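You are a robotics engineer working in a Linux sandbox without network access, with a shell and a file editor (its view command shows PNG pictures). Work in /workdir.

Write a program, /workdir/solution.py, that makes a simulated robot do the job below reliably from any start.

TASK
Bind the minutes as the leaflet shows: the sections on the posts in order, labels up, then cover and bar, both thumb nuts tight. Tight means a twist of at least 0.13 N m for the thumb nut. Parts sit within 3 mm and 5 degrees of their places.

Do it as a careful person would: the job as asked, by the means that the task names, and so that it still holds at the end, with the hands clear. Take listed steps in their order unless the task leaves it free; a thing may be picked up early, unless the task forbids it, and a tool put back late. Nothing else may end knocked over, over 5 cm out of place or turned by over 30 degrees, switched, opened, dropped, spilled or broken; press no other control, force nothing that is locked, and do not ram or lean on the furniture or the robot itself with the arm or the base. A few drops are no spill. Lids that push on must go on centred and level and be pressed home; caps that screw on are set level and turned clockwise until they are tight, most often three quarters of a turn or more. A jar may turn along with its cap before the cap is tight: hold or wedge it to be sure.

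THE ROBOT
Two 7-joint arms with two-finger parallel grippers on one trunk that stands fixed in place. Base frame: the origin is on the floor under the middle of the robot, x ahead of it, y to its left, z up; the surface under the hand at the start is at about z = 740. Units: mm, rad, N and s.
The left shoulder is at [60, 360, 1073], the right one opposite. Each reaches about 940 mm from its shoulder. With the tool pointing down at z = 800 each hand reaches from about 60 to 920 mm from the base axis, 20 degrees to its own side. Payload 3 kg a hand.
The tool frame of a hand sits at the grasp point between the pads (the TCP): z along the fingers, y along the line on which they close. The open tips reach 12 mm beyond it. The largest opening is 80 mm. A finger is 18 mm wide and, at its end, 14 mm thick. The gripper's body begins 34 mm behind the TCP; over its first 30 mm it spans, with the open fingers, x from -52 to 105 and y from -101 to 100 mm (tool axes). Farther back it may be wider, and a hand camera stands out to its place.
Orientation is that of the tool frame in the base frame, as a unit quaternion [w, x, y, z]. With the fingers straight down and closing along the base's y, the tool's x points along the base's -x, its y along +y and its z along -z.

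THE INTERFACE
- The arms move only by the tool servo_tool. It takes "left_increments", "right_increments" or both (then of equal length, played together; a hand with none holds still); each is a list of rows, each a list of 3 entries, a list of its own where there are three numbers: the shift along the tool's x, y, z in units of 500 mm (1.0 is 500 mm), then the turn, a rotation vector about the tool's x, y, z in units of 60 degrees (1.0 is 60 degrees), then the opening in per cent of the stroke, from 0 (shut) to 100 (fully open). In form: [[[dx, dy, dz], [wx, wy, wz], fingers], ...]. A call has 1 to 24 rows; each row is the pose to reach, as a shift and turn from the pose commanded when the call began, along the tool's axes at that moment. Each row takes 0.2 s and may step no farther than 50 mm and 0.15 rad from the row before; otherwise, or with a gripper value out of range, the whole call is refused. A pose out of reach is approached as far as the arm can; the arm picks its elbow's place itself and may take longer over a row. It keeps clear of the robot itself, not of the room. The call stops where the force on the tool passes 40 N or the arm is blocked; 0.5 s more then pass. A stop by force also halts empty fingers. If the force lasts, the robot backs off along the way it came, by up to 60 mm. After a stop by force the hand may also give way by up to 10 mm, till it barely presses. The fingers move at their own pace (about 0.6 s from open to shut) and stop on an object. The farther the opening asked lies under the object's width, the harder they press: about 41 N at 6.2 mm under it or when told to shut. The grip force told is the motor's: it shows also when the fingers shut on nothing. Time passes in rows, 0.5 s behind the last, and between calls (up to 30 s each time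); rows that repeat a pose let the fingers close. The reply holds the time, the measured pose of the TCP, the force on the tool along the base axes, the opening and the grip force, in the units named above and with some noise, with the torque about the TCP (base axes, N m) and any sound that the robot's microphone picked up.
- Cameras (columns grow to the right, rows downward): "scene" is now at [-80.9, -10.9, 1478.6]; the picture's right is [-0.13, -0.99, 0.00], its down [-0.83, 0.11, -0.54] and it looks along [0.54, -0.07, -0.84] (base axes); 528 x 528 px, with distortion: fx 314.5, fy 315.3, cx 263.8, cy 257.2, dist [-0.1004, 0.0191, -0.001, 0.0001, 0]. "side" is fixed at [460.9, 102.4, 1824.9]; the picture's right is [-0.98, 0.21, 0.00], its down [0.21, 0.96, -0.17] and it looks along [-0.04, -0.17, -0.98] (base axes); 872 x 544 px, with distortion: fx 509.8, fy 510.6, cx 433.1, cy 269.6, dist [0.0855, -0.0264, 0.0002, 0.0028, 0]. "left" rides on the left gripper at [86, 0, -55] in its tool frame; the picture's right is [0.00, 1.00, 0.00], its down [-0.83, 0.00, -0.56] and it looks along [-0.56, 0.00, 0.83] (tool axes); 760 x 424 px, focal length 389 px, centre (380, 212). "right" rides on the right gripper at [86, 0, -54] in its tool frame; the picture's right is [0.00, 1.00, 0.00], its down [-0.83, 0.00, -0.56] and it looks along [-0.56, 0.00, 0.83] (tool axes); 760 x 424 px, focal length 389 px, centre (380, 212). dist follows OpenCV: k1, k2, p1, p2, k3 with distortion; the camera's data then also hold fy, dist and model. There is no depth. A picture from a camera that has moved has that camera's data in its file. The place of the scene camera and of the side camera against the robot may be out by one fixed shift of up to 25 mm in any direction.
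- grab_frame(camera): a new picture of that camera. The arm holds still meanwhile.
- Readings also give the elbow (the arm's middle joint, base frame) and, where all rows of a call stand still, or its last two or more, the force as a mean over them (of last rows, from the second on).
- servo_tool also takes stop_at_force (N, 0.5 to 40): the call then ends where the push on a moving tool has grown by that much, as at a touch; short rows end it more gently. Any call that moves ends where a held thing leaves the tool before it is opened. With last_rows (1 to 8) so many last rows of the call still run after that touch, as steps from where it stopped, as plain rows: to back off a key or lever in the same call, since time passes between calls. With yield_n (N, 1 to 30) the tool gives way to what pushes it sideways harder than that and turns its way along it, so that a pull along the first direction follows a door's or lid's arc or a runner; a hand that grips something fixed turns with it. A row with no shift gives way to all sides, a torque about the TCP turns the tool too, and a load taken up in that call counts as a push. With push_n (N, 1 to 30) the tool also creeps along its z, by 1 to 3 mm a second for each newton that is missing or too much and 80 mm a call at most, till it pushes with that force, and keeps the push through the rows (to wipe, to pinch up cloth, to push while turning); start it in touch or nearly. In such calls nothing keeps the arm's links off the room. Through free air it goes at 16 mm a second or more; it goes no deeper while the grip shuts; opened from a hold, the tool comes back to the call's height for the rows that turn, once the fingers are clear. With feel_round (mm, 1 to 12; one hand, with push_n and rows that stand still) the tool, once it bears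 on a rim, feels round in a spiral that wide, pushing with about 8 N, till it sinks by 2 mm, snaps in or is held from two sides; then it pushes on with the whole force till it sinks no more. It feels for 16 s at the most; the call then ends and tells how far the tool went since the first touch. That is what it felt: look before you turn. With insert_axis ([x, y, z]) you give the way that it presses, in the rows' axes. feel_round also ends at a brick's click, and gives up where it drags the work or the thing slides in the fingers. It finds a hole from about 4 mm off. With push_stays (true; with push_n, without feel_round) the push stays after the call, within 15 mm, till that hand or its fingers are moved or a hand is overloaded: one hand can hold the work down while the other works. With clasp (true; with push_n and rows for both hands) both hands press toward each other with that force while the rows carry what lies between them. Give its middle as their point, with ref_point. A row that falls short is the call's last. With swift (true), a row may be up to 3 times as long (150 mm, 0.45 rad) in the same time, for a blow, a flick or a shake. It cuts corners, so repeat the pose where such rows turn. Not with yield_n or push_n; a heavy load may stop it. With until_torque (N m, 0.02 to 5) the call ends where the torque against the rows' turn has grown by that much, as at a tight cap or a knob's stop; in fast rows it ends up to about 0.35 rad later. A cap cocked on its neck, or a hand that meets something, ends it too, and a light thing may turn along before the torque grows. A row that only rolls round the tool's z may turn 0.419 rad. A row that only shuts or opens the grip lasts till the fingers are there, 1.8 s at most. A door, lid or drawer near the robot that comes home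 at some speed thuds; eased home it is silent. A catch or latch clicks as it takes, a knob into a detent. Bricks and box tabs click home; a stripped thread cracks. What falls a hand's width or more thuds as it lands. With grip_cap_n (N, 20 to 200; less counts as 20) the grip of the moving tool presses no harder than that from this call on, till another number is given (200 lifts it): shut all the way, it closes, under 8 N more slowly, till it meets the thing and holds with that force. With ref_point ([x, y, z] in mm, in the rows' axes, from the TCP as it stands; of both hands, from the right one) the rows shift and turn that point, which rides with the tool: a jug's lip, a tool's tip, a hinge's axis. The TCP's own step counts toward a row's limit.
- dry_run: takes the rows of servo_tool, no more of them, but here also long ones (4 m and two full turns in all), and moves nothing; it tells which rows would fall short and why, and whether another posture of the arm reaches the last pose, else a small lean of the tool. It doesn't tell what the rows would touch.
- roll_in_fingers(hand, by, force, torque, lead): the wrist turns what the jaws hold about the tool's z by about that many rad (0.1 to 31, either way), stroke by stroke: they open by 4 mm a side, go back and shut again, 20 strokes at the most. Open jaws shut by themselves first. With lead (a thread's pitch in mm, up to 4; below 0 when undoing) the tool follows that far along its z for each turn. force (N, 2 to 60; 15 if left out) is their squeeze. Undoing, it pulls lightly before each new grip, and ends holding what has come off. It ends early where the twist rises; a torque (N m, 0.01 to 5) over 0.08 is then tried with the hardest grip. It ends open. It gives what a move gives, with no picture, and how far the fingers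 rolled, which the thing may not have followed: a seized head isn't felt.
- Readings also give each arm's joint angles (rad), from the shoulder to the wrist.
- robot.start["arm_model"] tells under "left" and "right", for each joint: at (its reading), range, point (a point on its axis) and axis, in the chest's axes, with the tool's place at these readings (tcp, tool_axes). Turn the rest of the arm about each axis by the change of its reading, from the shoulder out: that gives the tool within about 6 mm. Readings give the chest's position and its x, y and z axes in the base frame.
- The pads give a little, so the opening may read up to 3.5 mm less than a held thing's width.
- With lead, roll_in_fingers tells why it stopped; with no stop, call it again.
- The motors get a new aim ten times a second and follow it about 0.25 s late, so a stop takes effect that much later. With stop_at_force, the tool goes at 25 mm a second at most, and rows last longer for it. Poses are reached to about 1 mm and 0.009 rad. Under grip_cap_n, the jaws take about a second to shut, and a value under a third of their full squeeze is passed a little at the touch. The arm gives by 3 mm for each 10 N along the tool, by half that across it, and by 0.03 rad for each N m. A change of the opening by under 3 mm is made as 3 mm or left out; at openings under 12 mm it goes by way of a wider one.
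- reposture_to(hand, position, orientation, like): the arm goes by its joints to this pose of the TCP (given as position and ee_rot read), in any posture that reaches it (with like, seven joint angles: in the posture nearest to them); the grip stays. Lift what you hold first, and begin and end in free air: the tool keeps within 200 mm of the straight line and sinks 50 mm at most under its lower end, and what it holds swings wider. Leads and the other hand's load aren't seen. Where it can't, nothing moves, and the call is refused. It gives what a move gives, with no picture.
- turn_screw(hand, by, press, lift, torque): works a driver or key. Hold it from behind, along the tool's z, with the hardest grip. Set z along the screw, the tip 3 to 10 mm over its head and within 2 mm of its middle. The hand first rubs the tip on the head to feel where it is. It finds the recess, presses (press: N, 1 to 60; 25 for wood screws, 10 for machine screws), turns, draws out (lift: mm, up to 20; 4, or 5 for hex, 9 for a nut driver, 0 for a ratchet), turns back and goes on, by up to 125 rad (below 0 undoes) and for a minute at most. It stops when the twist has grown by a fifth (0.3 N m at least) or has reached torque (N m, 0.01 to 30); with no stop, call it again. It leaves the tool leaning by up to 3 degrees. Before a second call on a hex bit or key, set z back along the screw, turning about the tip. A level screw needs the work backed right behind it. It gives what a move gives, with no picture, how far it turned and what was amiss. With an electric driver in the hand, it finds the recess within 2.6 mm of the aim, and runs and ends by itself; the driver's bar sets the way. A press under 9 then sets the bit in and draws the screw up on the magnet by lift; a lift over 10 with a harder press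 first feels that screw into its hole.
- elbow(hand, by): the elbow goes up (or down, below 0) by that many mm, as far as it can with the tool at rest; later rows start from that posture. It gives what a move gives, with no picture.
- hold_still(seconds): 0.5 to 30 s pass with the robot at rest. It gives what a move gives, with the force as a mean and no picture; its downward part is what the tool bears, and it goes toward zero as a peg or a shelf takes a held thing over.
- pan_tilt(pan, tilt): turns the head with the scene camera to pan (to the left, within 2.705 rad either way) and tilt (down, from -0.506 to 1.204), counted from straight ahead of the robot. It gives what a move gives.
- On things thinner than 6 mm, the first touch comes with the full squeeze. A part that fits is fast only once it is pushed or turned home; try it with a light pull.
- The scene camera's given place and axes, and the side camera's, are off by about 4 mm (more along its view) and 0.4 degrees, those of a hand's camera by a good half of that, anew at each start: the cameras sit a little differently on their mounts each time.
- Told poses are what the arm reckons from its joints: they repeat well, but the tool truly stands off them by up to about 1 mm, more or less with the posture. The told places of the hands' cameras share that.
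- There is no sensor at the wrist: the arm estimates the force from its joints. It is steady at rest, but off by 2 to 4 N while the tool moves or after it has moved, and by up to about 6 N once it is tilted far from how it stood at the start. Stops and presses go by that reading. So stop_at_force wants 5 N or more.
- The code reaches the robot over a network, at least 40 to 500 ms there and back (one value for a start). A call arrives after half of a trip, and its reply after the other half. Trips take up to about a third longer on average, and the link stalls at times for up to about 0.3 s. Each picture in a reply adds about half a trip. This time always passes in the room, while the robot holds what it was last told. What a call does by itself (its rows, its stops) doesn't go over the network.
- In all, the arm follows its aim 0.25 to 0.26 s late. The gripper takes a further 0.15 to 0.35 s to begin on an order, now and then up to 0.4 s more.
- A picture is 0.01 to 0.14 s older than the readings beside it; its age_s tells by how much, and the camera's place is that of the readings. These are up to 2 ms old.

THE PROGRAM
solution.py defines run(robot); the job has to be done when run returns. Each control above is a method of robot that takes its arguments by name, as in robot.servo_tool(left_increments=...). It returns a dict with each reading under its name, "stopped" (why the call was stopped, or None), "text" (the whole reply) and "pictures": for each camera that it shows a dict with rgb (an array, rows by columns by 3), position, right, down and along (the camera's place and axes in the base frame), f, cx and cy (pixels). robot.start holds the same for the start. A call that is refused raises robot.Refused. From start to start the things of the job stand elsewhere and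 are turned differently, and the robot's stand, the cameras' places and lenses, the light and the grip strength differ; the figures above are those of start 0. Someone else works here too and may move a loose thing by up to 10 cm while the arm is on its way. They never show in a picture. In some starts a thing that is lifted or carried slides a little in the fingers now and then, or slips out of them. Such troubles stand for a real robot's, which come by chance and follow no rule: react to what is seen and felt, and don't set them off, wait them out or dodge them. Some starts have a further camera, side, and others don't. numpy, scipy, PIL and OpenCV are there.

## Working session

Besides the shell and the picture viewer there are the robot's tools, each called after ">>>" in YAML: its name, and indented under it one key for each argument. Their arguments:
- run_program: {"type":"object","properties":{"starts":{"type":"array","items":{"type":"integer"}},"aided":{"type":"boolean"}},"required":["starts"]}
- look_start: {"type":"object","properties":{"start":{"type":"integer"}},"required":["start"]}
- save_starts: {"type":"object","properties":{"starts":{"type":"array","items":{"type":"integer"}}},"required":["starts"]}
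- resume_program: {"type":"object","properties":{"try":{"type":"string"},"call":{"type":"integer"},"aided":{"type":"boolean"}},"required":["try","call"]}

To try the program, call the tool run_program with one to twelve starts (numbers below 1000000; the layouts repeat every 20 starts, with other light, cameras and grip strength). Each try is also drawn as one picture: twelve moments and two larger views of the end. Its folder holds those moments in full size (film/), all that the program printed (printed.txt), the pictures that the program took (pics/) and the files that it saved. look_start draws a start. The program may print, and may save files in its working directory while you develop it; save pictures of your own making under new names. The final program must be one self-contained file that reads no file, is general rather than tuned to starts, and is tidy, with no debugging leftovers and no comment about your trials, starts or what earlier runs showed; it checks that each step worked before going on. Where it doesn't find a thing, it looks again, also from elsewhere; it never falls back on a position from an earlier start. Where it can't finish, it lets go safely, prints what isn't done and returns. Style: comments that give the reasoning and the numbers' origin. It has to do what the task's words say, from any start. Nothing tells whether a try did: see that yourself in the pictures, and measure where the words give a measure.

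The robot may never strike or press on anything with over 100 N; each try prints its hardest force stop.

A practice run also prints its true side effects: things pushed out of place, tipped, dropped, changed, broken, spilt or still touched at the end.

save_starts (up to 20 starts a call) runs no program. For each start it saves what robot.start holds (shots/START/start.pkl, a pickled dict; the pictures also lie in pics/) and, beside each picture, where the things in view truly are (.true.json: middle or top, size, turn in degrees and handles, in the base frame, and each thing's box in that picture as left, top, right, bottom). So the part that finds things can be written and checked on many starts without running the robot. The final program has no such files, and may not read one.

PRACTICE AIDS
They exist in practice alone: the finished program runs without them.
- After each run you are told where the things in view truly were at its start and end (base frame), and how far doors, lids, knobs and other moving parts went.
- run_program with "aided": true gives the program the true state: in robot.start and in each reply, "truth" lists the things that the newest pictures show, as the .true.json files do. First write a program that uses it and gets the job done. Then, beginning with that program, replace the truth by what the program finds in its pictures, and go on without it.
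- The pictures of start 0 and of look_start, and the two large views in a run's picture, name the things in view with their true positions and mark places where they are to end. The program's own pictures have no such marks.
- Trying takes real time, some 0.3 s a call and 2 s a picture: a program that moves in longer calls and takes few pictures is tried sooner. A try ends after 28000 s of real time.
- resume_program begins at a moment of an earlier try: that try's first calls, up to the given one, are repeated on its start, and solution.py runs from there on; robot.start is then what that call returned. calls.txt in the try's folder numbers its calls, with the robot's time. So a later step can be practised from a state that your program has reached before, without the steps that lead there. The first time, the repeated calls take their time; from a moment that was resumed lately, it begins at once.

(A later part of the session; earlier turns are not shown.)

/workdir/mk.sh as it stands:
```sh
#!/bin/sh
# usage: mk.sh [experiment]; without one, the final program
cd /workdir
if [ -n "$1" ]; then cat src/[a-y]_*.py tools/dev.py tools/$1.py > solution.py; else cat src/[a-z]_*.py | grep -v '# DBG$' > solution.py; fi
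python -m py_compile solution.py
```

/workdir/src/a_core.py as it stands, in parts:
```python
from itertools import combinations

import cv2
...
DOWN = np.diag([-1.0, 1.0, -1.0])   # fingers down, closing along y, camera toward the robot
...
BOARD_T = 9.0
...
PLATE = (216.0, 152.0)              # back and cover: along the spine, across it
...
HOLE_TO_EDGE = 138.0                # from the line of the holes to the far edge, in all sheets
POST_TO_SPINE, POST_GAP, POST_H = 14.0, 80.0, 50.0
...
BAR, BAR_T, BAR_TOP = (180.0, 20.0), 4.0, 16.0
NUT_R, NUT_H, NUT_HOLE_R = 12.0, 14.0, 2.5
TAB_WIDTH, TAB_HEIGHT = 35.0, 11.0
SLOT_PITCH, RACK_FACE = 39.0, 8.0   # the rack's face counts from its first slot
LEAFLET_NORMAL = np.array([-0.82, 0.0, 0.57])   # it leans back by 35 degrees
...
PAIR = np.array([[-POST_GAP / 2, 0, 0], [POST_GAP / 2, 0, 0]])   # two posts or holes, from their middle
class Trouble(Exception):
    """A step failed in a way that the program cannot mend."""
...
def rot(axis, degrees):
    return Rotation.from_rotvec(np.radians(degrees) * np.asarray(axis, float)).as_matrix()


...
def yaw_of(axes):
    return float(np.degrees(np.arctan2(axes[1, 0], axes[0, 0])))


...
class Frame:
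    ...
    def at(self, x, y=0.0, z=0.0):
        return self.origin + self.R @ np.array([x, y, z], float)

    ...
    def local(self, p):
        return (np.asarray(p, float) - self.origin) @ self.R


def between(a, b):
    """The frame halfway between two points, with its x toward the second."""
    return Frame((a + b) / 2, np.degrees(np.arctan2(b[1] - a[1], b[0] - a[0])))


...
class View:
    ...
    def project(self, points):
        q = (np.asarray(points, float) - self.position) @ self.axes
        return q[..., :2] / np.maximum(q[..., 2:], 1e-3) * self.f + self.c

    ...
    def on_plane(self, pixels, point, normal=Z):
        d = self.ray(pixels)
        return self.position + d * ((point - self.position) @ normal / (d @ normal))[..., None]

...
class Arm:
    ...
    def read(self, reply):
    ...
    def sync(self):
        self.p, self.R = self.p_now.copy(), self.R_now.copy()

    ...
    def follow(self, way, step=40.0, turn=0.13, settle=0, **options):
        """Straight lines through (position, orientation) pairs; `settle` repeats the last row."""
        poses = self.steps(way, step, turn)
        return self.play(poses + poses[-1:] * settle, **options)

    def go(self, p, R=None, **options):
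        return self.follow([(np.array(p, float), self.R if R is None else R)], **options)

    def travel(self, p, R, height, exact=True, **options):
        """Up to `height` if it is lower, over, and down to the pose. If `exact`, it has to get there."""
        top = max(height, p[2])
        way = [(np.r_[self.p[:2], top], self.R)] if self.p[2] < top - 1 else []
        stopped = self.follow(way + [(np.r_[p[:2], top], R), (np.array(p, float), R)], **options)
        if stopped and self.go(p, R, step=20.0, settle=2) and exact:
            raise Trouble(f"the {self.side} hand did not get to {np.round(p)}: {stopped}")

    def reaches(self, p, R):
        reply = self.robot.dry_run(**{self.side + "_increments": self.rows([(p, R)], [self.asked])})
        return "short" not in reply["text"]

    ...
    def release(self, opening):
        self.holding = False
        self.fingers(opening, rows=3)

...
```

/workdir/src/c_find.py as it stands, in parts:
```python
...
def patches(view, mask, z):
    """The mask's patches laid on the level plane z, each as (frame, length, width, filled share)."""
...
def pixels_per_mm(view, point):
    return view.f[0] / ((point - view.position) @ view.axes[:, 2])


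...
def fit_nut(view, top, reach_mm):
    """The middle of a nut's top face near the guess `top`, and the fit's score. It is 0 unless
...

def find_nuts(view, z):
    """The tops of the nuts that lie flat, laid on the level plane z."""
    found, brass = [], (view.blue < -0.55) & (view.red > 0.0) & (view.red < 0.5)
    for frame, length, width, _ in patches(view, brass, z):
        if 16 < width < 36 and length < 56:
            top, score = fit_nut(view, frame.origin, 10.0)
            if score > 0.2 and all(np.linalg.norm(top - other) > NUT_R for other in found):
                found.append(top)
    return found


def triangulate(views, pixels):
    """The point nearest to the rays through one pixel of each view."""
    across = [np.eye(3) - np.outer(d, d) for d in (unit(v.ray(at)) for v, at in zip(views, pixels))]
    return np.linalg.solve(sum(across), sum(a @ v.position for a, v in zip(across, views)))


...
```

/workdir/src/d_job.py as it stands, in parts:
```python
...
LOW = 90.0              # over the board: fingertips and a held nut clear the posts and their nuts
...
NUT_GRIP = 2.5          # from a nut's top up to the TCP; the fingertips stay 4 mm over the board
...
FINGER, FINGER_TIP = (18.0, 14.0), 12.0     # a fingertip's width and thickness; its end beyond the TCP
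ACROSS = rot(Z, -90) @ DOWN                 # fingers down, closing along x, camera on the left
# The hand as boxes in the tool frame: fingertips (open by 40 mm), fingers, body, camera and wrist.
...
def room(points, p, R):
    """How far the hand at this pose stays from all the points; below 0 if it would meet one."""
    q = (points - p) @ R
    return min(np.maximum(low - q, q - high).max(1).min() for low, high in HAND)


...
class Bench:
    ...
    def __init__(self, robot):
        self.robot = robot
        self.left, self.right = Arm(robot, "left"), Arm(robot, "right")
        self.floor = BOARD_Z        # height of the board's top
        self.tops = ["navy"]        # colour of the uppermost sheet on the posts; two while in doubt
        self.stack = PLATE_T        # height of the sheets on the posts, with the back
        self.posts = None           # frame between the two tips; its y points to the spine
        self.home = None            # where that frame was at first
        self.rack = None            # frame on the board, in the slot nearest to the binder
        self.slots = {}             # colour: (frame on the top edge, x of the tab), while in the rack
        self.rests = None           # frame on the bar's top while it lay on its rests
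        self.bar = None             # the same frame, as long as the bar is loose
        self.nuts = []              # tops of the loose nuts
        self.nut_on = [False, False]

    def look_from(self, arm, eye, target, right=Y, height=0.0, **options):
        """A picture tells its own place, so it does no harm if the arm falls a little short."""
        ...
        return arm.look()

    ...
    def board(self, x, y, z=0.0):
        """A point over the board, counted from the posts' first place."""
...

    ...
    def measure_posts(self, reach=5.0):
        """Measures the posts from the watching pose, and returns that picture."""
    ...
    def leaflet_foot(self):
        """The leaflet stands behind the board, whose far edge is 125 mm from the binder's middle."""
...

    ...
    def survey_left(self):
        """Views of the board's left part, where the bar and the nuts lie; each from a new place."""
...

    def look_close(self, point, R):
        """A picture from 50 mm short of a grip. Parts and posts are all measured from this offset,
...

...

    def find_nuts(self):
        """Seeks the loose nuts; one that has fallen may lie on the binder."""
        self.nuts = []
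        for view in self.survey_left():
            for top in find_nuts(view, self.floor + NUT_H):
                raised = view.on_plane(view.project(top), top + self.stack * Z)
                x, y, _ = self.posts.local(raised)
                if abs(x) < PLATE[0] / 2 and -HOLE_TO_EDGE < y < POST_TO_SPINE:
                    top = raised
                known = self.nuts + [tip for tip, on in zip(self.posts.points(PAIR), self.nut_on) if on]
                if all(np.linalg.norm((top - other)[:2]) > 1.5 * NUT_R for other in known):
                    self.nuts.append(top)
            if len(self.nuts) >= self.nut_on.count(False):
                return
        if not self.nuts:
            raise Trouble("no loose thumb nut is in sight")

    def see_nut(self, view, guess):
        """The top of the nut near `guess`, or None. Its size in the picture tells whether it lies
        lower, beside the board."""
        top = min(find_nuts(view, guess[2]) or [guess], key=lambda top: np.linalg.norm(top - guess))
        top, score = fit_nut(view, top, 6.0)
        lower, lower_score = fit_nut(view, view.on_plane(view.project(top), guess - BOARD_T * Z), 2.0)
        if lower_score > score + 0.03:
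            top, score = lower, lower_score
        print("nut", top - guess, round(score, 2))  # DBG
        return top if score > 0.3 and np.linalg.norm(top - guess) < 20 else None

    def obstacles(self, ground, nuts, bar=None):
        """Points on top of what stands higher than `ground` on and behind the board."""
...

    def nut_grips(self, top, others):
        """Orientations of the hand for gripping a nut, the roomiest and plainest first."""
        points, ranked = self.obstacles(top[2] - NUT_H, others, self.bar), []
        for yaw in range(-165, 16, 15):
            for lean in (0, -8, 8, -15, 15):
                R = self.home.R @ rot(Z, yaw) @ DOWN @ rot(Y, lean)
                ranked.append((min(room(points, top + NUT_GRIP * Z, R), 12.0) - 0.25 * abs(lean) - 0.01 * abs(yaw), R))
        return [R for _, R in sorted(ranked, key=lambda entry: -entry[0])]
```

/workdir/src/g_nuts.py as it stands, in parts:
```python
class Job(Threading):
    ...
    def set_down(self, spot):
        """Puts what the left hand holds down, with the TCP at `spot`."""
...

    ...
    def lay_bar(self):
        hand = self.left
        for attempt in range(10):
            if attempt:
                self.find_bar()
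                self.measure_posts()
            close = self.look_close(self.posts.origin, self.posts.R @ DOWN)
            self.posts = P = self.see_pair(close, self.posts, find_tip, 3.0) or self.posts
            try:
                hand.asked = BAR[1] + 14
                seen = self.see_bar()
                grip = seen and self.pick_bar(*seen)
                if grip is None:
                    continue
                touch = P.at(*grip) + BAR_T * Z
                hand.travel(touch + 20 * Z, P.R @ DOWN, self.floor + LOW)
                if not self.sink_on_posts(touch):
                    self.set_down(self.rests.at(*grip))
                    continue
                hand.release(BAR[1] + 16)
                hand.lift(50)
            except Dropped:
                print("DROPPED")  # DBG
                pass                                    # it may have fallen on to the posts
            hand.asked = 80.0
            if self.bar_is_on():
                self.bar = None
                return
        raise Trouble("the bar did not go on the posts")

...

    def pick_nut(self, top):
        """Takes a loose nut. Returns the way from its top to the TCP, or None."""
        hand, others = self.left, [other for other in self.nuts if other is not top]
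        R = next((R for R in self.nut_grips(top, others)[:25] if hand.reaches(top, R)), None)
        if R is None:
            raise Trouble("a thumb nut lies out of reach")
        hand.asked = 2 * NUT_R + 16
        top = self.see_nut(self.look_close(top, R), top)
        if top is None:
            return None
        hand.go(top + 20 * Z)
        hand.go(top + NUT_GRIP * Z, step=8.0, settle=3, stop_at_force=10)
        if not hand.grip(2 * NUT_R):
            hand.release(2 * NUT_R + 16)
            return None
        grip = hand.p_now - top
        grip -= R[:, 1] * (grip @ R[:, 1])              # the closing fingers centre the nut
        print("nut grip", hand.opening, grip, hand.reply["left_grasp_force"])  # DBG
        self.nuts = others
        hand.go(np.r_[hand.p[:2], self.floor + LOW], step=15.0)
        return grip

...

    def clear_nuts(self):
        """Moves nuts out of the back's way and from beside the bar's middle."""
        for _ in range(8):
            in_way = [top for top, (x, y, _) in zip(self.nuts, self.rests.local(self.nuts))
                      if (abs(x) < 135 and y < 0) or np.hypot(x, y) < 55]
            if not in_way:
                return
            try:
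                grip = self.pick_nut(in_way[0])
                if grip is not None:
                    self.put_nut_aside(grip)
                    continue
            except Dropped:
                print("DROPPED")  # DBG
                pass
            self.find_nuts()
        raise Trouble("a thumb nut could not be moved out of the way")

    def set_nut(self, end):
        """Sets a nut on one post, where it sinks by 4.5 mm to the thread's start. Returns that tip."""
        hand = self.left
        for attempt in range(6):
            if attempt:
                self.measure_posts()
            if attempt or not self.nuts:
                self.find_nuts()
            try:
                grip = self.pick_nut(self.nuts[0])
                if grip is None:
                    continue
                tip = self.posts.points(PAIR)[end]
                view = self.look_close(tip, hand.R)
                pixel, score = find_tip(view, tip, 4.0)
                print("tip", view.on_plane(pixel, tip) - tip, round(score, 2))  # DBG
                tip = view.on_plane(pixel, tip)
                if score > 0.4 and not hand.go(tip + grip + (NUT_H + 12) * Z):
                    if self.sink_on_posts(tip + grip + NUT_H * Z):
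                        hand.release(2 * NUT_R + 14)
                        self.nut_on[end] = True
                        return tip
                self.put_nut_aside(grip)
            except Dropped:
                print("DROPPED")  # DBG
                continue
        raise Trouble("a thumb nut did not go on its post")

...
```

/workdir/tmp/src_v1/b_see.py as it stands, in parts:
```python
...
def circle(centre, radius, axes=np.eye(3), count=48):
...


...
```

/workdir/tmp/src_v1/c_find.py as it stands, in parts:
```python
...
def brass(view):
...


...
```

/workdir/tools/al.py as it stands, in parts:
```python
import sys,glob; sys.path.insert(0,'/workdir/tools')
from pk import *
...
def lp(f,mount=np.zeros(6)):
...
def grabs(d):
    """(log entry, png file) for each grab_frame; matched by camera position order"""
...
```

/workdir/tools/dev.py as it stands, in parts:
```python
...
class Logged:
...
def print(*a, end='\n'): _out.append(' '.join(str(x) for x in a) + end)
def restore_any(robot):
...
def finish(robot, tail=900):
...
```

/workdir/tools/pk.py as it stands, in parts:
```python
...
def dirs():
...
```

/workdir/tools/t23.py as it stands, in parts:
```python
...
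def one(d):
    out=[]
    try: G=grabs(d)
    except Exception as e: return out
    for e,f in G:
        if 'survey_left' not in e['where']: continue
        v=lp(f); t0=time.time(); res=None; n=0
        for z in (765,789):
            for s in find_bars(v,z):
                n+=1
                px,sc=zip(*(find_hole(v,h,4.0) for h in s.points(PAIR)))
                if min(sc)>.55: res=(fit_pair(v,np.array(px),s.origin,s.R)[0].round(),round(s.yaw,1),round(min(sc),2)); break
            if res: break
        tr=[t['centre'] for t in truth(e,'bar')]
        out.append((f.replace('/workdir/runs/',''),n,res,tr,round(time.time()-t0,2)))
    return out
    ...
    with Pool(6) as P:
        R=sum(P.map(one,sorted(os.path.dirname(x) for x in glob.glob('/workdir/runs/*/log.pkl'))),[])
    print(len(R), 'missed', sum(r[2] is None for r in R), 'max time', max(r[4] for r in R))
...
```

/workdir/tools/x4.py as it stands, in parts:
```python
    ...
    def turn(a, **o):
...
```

View /workdir/tmp/m.png

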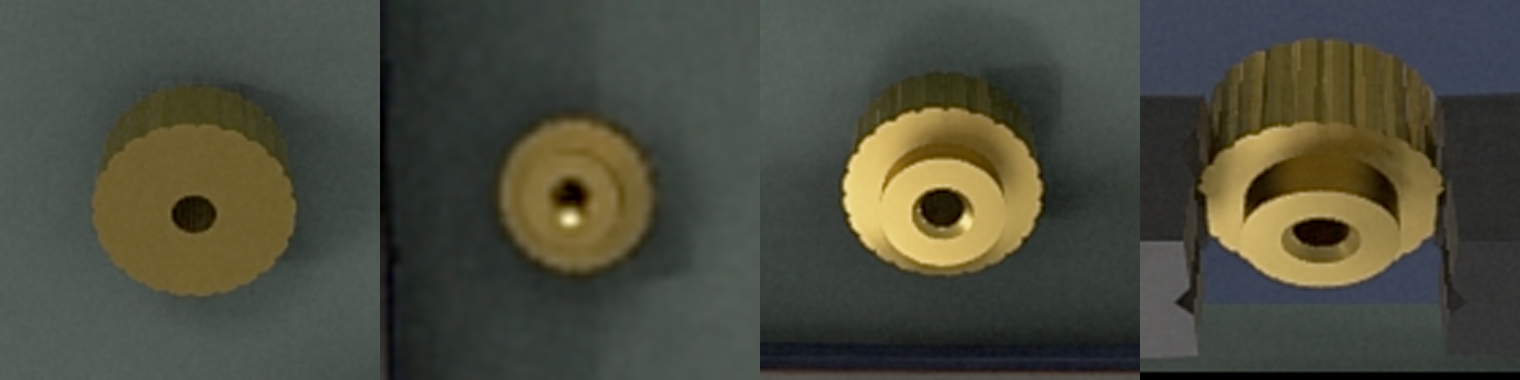

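```bash
cd /workdir && cat > tools/t25.py <<'EOF'
import sys; sys.path.insert(0,'/workdir/tools')
from al import *
ims=[]
for d in sorted(os.path.dirname(x) for x in glob.glob('/workdir/runs/*/log.pkl')):
    try: G=grabs(d)
    except Exception: continue
    seen=0
    for e,f in G:
        if 'survey_left' in e['where']:
            v=lp(f); brass=(v.blue < -0.55) & (v.red > 0.0) & (v.red < 0.5)
            N=find_nuts(v,763)
            for fr,l,w,fi in patches(v,brass,763):
                if 10<w<36 and l<45 and all(np.linalg.norm(fr.origin-n)>15 for n in N): print(f[14:],fr.origin.round(),round(l),round(w),round(fi,2))
        if e['where'][0]=='pick_nut' and not seen:
            seen=1; v=lp(f); brass=(v.blue < -0.55) & (v.red > 0.0) & (v.red < 0.5)
            a=v.rgb[110:270,300:460]; b=np.repeat(brass[110:270,300:460,None]*255.,3,2)
            ims.append(np.vstack([255*(a/255)**.7,b]))
print(len(ims))
ims=ims[:27]+[0*ims[0]]*(27-len(ims[:27]))
cv2.imwrite('tmp/m.png',np.vstack([np.hstack(ims[k:k+9]) for k in (0,9,18)]).astype(np.uint8)[...,::-1])
EOF
python tools/t25.py | tail -40
```

```text
026_start10/pics/023_left.png [650. 155. 763.] 16 15 0.77
026_start10/pics/025_left.png [650. 155. 763.] 16 16 0.78
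031_start110/pics/024_left.png [655. 152. 763.] 13 11 0.77
061_start300/pics/245_left.png [ 470. -231.  763.] 13 13 0.68
061_start300/pics/254_left.png [ 467. -232.  763.] 28 16 0.55
061_start300/pics/254_left.png [ 424. -229.  763.] 31 10 0.73
061_start300/pics/263_left.png [ 467. -231.  763.] 20 15 0.59
061_start300/pics/271_left.png [ 470. -232.  763.] 16 10 0.83
061_start300/pics/280_left.png [ 471. -232.  763.] 17 17 0.61
063_start300/pics/246_left.png [ 468. -232.  763.] 16 16 0.73
063_start300/pics/260_left.png [ 466. -232.  763.] 26 15 0.57
063_start300/pics/273_left.png [ 468. -229.  763.] 16 11 0.55
064_start300/pics/245_left.png [ 469. -232.  763.] 17 16 0.68
064_start300/pics/291_left.png [ 464. -233.  763.] 26 18 0.55
064_start300/pics/291_left.png [ 420. -229.  763.] 29 11 0.76
065_start300/pics/247_left.png [ 468. -232.  763.] 18 17 0.73
065_start300/pics/247_left.png [ 424. -229.  763.] 35 11 0.61
065_start300/pics/292_left.png [ 469. -231.  763.] 14 12 0.67
065_start300/pics/318_left.png [ 469. -231.  763.] 15 13 0.78
065_start300/pics/388_left.png [ 467. -230.  763.] 18 12 0.67
065_start300/pics/401_left.png [ 468. -230.  763.] 17 13 0.65
065_start300/pics/455_left.png [ 469. -231.  763.] 14 12 0.52
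065_start300/pics/470_left.png [ 470. -232.  763.] 14 14 0.68
065_start300/pics/514_left.png [ 468. -232.  763.] 17 15 0.64
065_start300/pics/518_left.png [ 420. -229.  763.] 43 18 0.5
065_start300/pics/518_left.png [ 384. -229.  763.] 34 16 0.48
065_start300/pics/522_left.png [ 464. -262.  763.] 16 13 0.61
065_start300/pics/522_left.png [ 422. -227.  763.] 27 11 0.46
065_start300/pics/522_left.png [ 374. -348.  763.] 30 22 0.53
066_start300/pics/257_left.png [ 465. -234.  763.] 24 19 0.57
066_start300/pics/257_left.png [ 420. -230.  763.] 36 12 0.62
066_start300/pics/317_left.png [ 467. -232.  763.] 14 13 0.79
066_start300/pics/361_left.png [ 470. -231.  763.] 14 14 0.52
066_start300/pics/373_left.png [ 469. -231.  763.] 14 14 0.53
067_start315/pics/263_left.png [ 627. -127.  763.] 18 10 0.67
068_start315/pics/362_left.png [ 674. -128.  763.] 12 11 0.62
28
```

View /workdir/tmp/m.png

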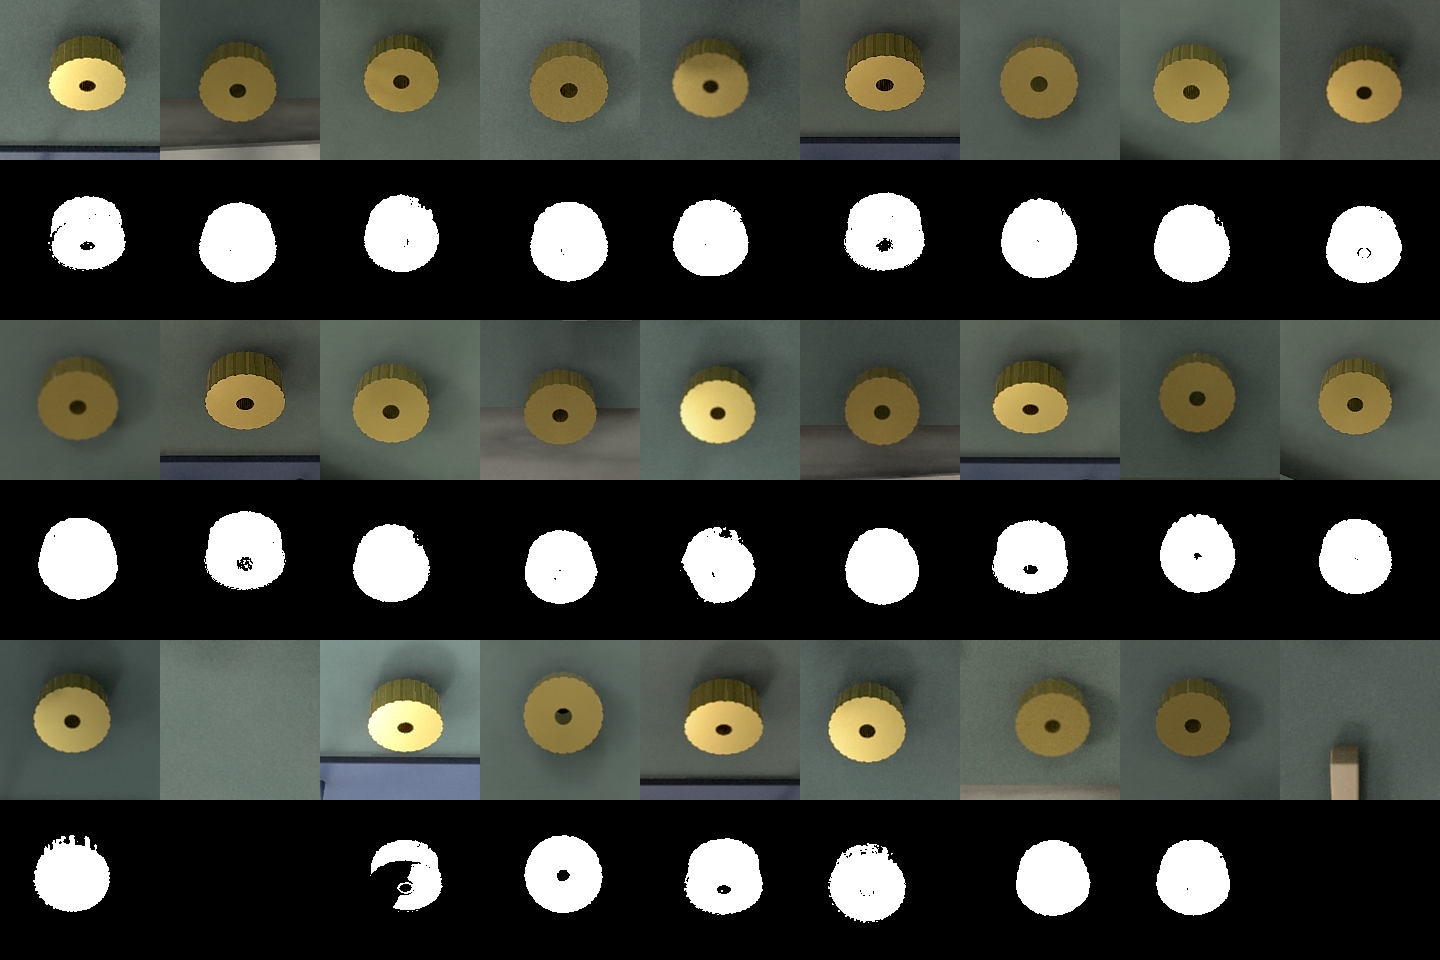

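```bash
cd /workdir && python - <<'EOF'
p='src/a_core.py'; s=open(p).read()
s=s.replace("NUT_R, NUT_H, NUT_HOLE_R = 12.0, 14.0, 2.5\n","NUT_R, NUT_H, NUT_HOLE_R = 12.0, 14.0, 2.5\nKNURL_H, COLLAR_R = 10.0, 7.0       # a nut is a knurled disc on a collar; it screws on collar first\n")
open(p,'w').write(s)

p='src/c_find.py'; s=open(p).read()
a=s.index('def find_nuts(view, z):'); b=s.index('def triangulate(')
s=s[:a]+'''def brass_spots(view, z):
    """The middles of brass-coloured patches of about a nut's size, laid on the level plane z."""
    brass = (view.blue < -0.55) & (view.red > 0.0) & (view.red < 0.5)
    return [frame.origin for frame, length, width, _ in patches(view, brass, z)
            if 11 < width < 36 and 20 < length < 56]


def find_nuts(view, z):
    """The tops of the nuts that lie flat, laid on the level plane z."""
    return [top for top, score in (fit_nut(view, spot, 10.0) for spot in brass_spots(view, z)) if score > 0.2]


def brass_near(view, point):
    """The mask of the brass thing at a point, with its greenish flanks and its nearly white glare."""
    mask = (view.red > -0.2) & (view.blue < np.where(view.smooth[..., 1] > 245, -0.1, -0.5))
    labels, _ = ndimage.label(ndimage.binary_opening(ndimage.binary_fill_holes(mask), iterations=2))
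    rows, columns = np.indices(mask.shape)
    near = np.linalg.norm(np.dstack([columns, rows]) - view.project(point), axis=-1) < 15 * pixels_per_mm(view, point)
    return labels == 1 + np.argmax(np.bincount(labels[near], minlength=2)[1:])


def fit_tumbled_nut(views, guess, grounds):
    """Tries each way that a nut can lie against its silhouettes, from straight above and from aslant.
    Returns the overlap, the ground's height, the middle of the knurled disc and the way to the collar."""
    def drawn(view, middle, collar):
        mask, axes = np.zeros(view.light.shape, np.uint8), Rotation.align_vectors([collar], [Z])[0].as_matrix()
        for radius, end in ((NUT_R, -KNURL_H / 2), (COLLAR_R, NUT_H - KNURL_H / 2)):
            rims = np.vstack([circle(middle + h * collar, radius, axes) for h in (KNURL_H / 2, end)])
            cv2.fillConvexPoly(mask, cv2.convexHull(np.round(8 * view.project(rims)).astype(np.int32)), 1, shift=3)
        return mask > 0

    def centre(mask):
        moments = cv2.moments(mask.astype(np.uint8))
        return np.array([moments["m10"], moments["m01"]]) / max(moments["m00"], 1)
    above, masks, fits = views[0], [brass_near(view, guess) for view in views], []
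    ways = [(-Z, NUT_H - KNURL_H / 2), (Z, KNURL_H / 2)] + [(rot(Z, yaw) @ X, NUT_R) for yaw in range(0, 360, 8)]
    for ground, (collar, height) in product(grounds, ways):
        middle = above.on_plane(centre(masks[0]), (ground + height) * Z)
        middle = above.on_plane(2 * centre(masks[0]) - centre(drawn(above, middle, collar)), middle)
        pairs = [(mask, drawn(view, middle, collar)) for view, mask in zip(views, masks)]
        fits.append((np.mean([np.sum(a & b) / max(np.sum(a | b), 1) for a, b in pairs]), ground, middle, collar))
    print("ways", [(round(f[0], 3), round(f[1]), f[3].round(1).tolist()) for f in sorted(fits, key=lambda fit: -fit[0])[:2]], round(max(f[0] for f in fits if f[3][2] == 1), 3))  # DBG
    return max(fits, key=lambda fit: fit[0])


'''+s[b:]
open(p,'w').write(s)
p='src/a_core.py'; s=open(p).read()
s=s.replace("from itertools import combinations\n","from itertools import combinations, product\n")
open(p,'w').write(s)

p='src/d_job.py'; s=open(p).read()
a=s.index('    def find_nuts(self):'); b=s.index('    def see_nut(')
s=s[:a]+'''    def find_nuts(self):
        """Seeks the loose nuts. One that has fallen may lie on the binder, or on its side: from the
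        second picture on, any brass spot counts that is not on the tabs, the rack or the leaflet."""
        self.nuts, z = [], self.floor + NUT_H
        for again, view in enumerate(self.survey_left()):
            spots = [spot for spot in brass_spots(view, z)
                     if again and self.leaflet_foot().local(spot)[0] < 0 and self.posts.local(spot)[1] > -125]
            for top in find_nuts(view, z) + spots:
                raised = view.on_plane(view.project(top), top + self.stack * Z)
                x, y, _ = self.posts.local(raised)
                if abs(x) < PLATE[0] / 2 and -HOLE_TO_EDGE < y < POST_TO_SPINE:
                    top = raised
                known = self.nuts + [tip for tip, on in zip(self.posts.points(PAIR), self.nut_on) if on]
                if all(np.linalg.norm((top - other)[:2]) > 1.5 * NUT_R for other in known):
                    self.nuts.append(top)
            if len(self.nuts) >= self.nut_on.count(False):
                return
        if not self.nuts:
            raise Trouble("no loose thumb nut is in sight")

'''+s[b:]
a=s.index('    def nut_grips(')
s=s[:a]+'''    def roomiest(self, point, hold, ground, others, turns):
        """Each of `turns` is a yaw, a lean (camera up) and a cost in mm of room. Returns the lean and the
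        pose, within the left arm's reach, that leave the most room when `point` is at `hold` in the hand."""
        points, ranked = self.obstacles(ground, others, self.bar), []
        for yaw, lean, cost in turns:
            R = self.home.R @ rot(Z, yaw) @ DOWN @ rot(Y, lean)
            ranked.append((min(room(points, point - R @ hold, R), 12.0) - cost, lean, point - R @ hold, R))
        for _, lean, p, R in sorted(ranked, key=lambda entry: -entry[0])[:25]:
            if self.left.reaches(p, R):
                return lean, p, R
        raise Trouble("a thumb nut is out of reach")
'''
s=s.replace("        self.nut_on = [False, False]\n","        self.nut_on = [False, False]\n        self.tumbled = False        # whether a nut has fallen, so that it may lie any way up\n")
s=s.replace("ACROSS = rot(Z, -90)","YAWS = range(-165, 16, 15)                  # what the left wrist allows, with a margin\nACROSS = rot(Z, -90)")
open(p,'w').write(s)

p='src/g_nuts.py'; s=open(p).read()
a=s.index('    def pick_nut(self, top):'); b=s.index('    def clear_nuts(')
s=s[:a]+'''    def free_spot(self, others):
        """A place on the board beyond the bar's rests, away from the other nut."""
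        spots = [self.rests.at(x, y, -BAR_TOP) for y in (100, 150) for x in (0, -65, 65)]
        return next(spot for spot in spots if all(np.linalg.norm(spot - top) > 60 for top in others))

    def right_nut(self, aslant, guess, others):
        """Turns a nut that lies on its top or its side by 73 degrees, collar downward; it falls on by
        itself to its side or its foot. The leans are the most that keep the camera and the body off the
        board. Where the leaning hand has no room, it carries the nut out. Returns whether it had to."""
        hand, hold, leans = self.left, np.array([3.0, 0.0, 10.0]), {-25: 48, 48: -25, 0: 0}
        above = self.look_from(hand, guess + 180 * Z, guess, self.home.R @ X, self.floor + LOW, settle=3)
        grounds = self.floor + np.array([0, -BOARD_T, self.stack])
        overlap, ground, middle, collar = fit_tumbled_nut([above, aslant], guess, grounds)
        if overlap < 0.7 or collar[2] < -0.5:
            return False
        if collar[2] > 0.5:
            turns = [(yaw, lean, 9 * (lean == 0)) for yaw in YAWS for lean in (-25, 0)]
        else:
            toward = between(middle, middle + collar).yaw - self.home.yaw
            turns = [(toward + half_turns * 180, lean, 9 * (lean == 0))
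                     for half_turns in range(-2, 2) for lean in (48 if half_turns % 2 else -25, 0)]
        turns = [turn for turn in turns if YAWS[0] - 10 <= turn[0] <= YAWS[-1] + 10]
        lean, p, R = self.roomiest(middle, hold, ground, others, turns)
        print("righting", lean, round(yaw_of(-R)), self.posts.local(middle))  # DBG
        hand.travel(p + 25 * Z, R, self.floor + LOW + 40)
        hand.go(p, step=5.0, settle=2, stop_at_force=10)
        if hand.grip(2 * NUT_R):
            hand.follow([(hand.p + 80 * Z, R), (hand.p + 80 * Z, self.home.R @ ACROSS)], step=15.0)
            spot = self.free_spot(others) + (NUT_R + 1.5) * Z
            _, p, R = self.roomiest(spot, hold, self.floor, others,
                                    [(yaw, leans[lean], 0.02 * abs(yaw + 135)) for yaw in YAWS])
            hand.travel(p + 25 * Z, R, hand.p[2])
            hand.go(p, step=5.0, settle=2, stop_at_force=10)
        hand.release(2 * NUT_R + 16)
        hand.follow([(hand.p + 80 * Z, R), (hand.p + 80 * Z, self.home.R @ ACROSS)])
        return True

    def pick_nut(self, guess):
        """Takes a loose nut. Returns the way from its top to the TCP, or None."""
        hand, others = self.left, [other for other in self.nuts if other is not guess]
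        turns = [(yaw, lean, 0.25 * abs(lean) + 0.01 * abs(yaw)) for yaw in YAWS for lean in (0, -8, 8, -15, 15)]
        _, _, R = self.roomiest(guess + NUT_GRIP * Z, np.zeros(3), guess[2] - NUT_H, others, turns)
        hand.asked = 2 * NUT_R + 16
        view = self.look_close(guess, R)
        top = self.see_nut(view, guess)
        if (top is None or self.tumbled) and self.right_nut(view, guess, others) or top is None:
            return None
        hand.travel(top + 20 * Z, R, hand.p[2])
        hand.go(top + NUT_GRIP * Z, step=8.0, settle=3, stop_at_force=10)
        if not hand.grip(2 * NUT_R):
            hand.release(2 * NUT_R + 16)
            return None
        grip = hand.p_now - top
        grip -= R[:, 1] * (grip @ R[:, 1])              # the closing fingers centre the nut
        print("nut grip", hand.opening, grip, hand.reply["left_grasp_force"])  # DBG
        self.nuts = others
        hand.go(np.r_[hand.p[:2], self.floor + LOW], step=15.0)
        return grip

    def put_nut_aside(self, grip):
        top = self.free_spot(self.nuts) + NUT_H * Z
        self.set_down(top + grip)
        self.nuts.append(top)

'''+s[b:]
s=s.replace('''                print("DROPPED")  # DBG
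                pass
            self.find_nuts()''','''                print("DROPPED")  # DBG
                self.tumbled = True
            self.find_nuts()''')
s=s.replace('''                print("DROPPED")  # DBG
                continue
        raise Trouble("a thumb nut did not go on its post")''','''                print("DROPPED")  # DBG
                self.tumbled = True
        raise Trouble("a thumb nut did not go on its post")''')
s=s.replace('''        for attempt in range(6):
            if attempt:
                self.measure_posts()''','''        for attempt in range(10):
            if attempt:
                self.measure_posts()''')
open(p,'w').write(s)
EOF
cat > tools/x16.py <<'EOF'
def run(robot):
    robot = Logged(robot); job = restore_any(robot); job.tumbled = True
    for a in (job.left, job.right): a.read(robot.start); a.sync(); a.asked = a.opening
    rn = job.right_nut
    def right_nut(*a):
        r = rn(*a)
        print('->', r, robot.n, [(job.posts.local(x['centre']).round().tolist(), x['yaw'], x['tilt']) for x in robot.log[-1]['reply'].get('truth', []) if 'nut' in x['name']])
        return r
    job.right_nut = right_nut
    fn = job.find_nuts
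    def find_nuts():
        fn(); job.nuts.sort(key=lambda t: np.linalg.norm(t[:2] - KEEP), reverse=True)
    job.find_nuts = find_nuts
    try:
        job.measure_posts(); job.nuts = []
        job.set_nut(0); print('SET', robot.n)
    except Exception as e:
        print('FAILED at call', robot.n, traceback.format_exc()[-400:])
    finish(robot, 1); builtins.print('\n'.join(l[:200] for l in ''.join(_out).split('\n') if not l.startswith(('posts', 'chest', 'head')))[-1800:])
KEEP = np.array([525, 402])
EOF
./mk.sh x16 && echo BUILT
```

```text
BUILT
```

>>> resume_program:
  try: "068_start315"
  call: 181
  aided: true

```text
start 315: the program ran to its end; ended at 362 s after 19 calls; force stops 0; side effects: none; picture: runs/069_start315/film.png
truly, at the start (base frame, mm): orange section middle [608.0, -168.0, 829.0], turned 44.0 degrees; purple section middle [608.0, -285.0, 829.0], turned 43.0 degrees; blue section middle [608.0, -90.0, 829.0], turned 42.0 degrees; green section middle [608.0, -207.0, 829.0], turned 42.0 degrees; yellow section middle [608.0, -129.0, 829.0], turned 41.0 degrees; red section middle [608.0, -246.0, 829.0], turned 40.0 degrees; binder cover middle [608.0, -324.0, 825.0], turned -55.0 degrees; clamp bar middle [618.0, 260.0, 763.0], turned -90.0 degrees; thumb nut middle [605.0, 342.0, 756.0], turned 69.0 degrees; thumb nut middle [525.0, 402.0, 756.0], turned 100.0 degrees; binder back middle [623.0, 70.0, 774.0], turned -90.0 degrees; binder leaflet middle [906.0, 130.0, 873.0], turned -89.0 degrees; binding board middle [588.0, 50.0, 764.0], turned -90.0 degrees; white lead middle [694.0, -540.0, 743.0]; white plug middle [785.0, -504.0, 747.0], turned -90.0 degrees
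truly, at the end (base frame, mm): orange section middle [621.0, 144.0, 755.0], turned -90.0 degrees; purple section middle [621.0, 144.0, 760.0], turned -90.0 degrees; blue section middle [622.0, 144.0, 765.0], turned -90.0 degrees; green section middle [622.0, 144.0, 770.0], turned -90.0 degrees; yellow section middle [621.0, 144.0, 775.0], turned -91.0 degrees; red section middle [621.0, 144.0, 780.0], turned -91.0 degrees; binder cover middle [608.0, -324.0, 825.0], turned 8.0 degrees; clamp bar middle [618.0, 260.0, 763.0], turned -90.0 degrees; thumb nut middle [582.0, 213.0, 801.0], turned 69.0 degrees; thumb nut middle [525.0, 402.0, 756.0], turned 100.0 degrees; binder back middle [621.0, 150.0, 774.0], turned -91.0 degrees; binding board middle [588.0, 50.0, 764.0], turned -90.0 degrees; binder leaflet middle [906.0, 130.0, 873.0], turned -89.0 degrees


state (np.float64(27.74465446648378), '/workdir/runs/044_start115/drop_purple.pkl')
nut [0.26 0.31 0.  ] 0.62
ways [(np.float64(0.938), 749, [-0.0, -0.0, -1.0]), (np.float64(0.916), 757, [0.0, 0.0, 1.0])] 0.916
-> False 9 [([-17.0, 129.0, -43.0], 69.0, 0), ([-98.0, 188.0, -43.0], 100.0, 0)]
nut grip 22.7 [ 0.15 -0.    2.6 ] 40.0
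tip [ 1.22 -0.02  0.  ] 0.6
!! 18 sink_on_posts stopped in row 9 (left hand): the force on the tool changed by as much as was asked; the c []
sunk [-0.23 -0.18 -4.6 ] [ 0.5 -0.8 -0.5]
SET 19
```

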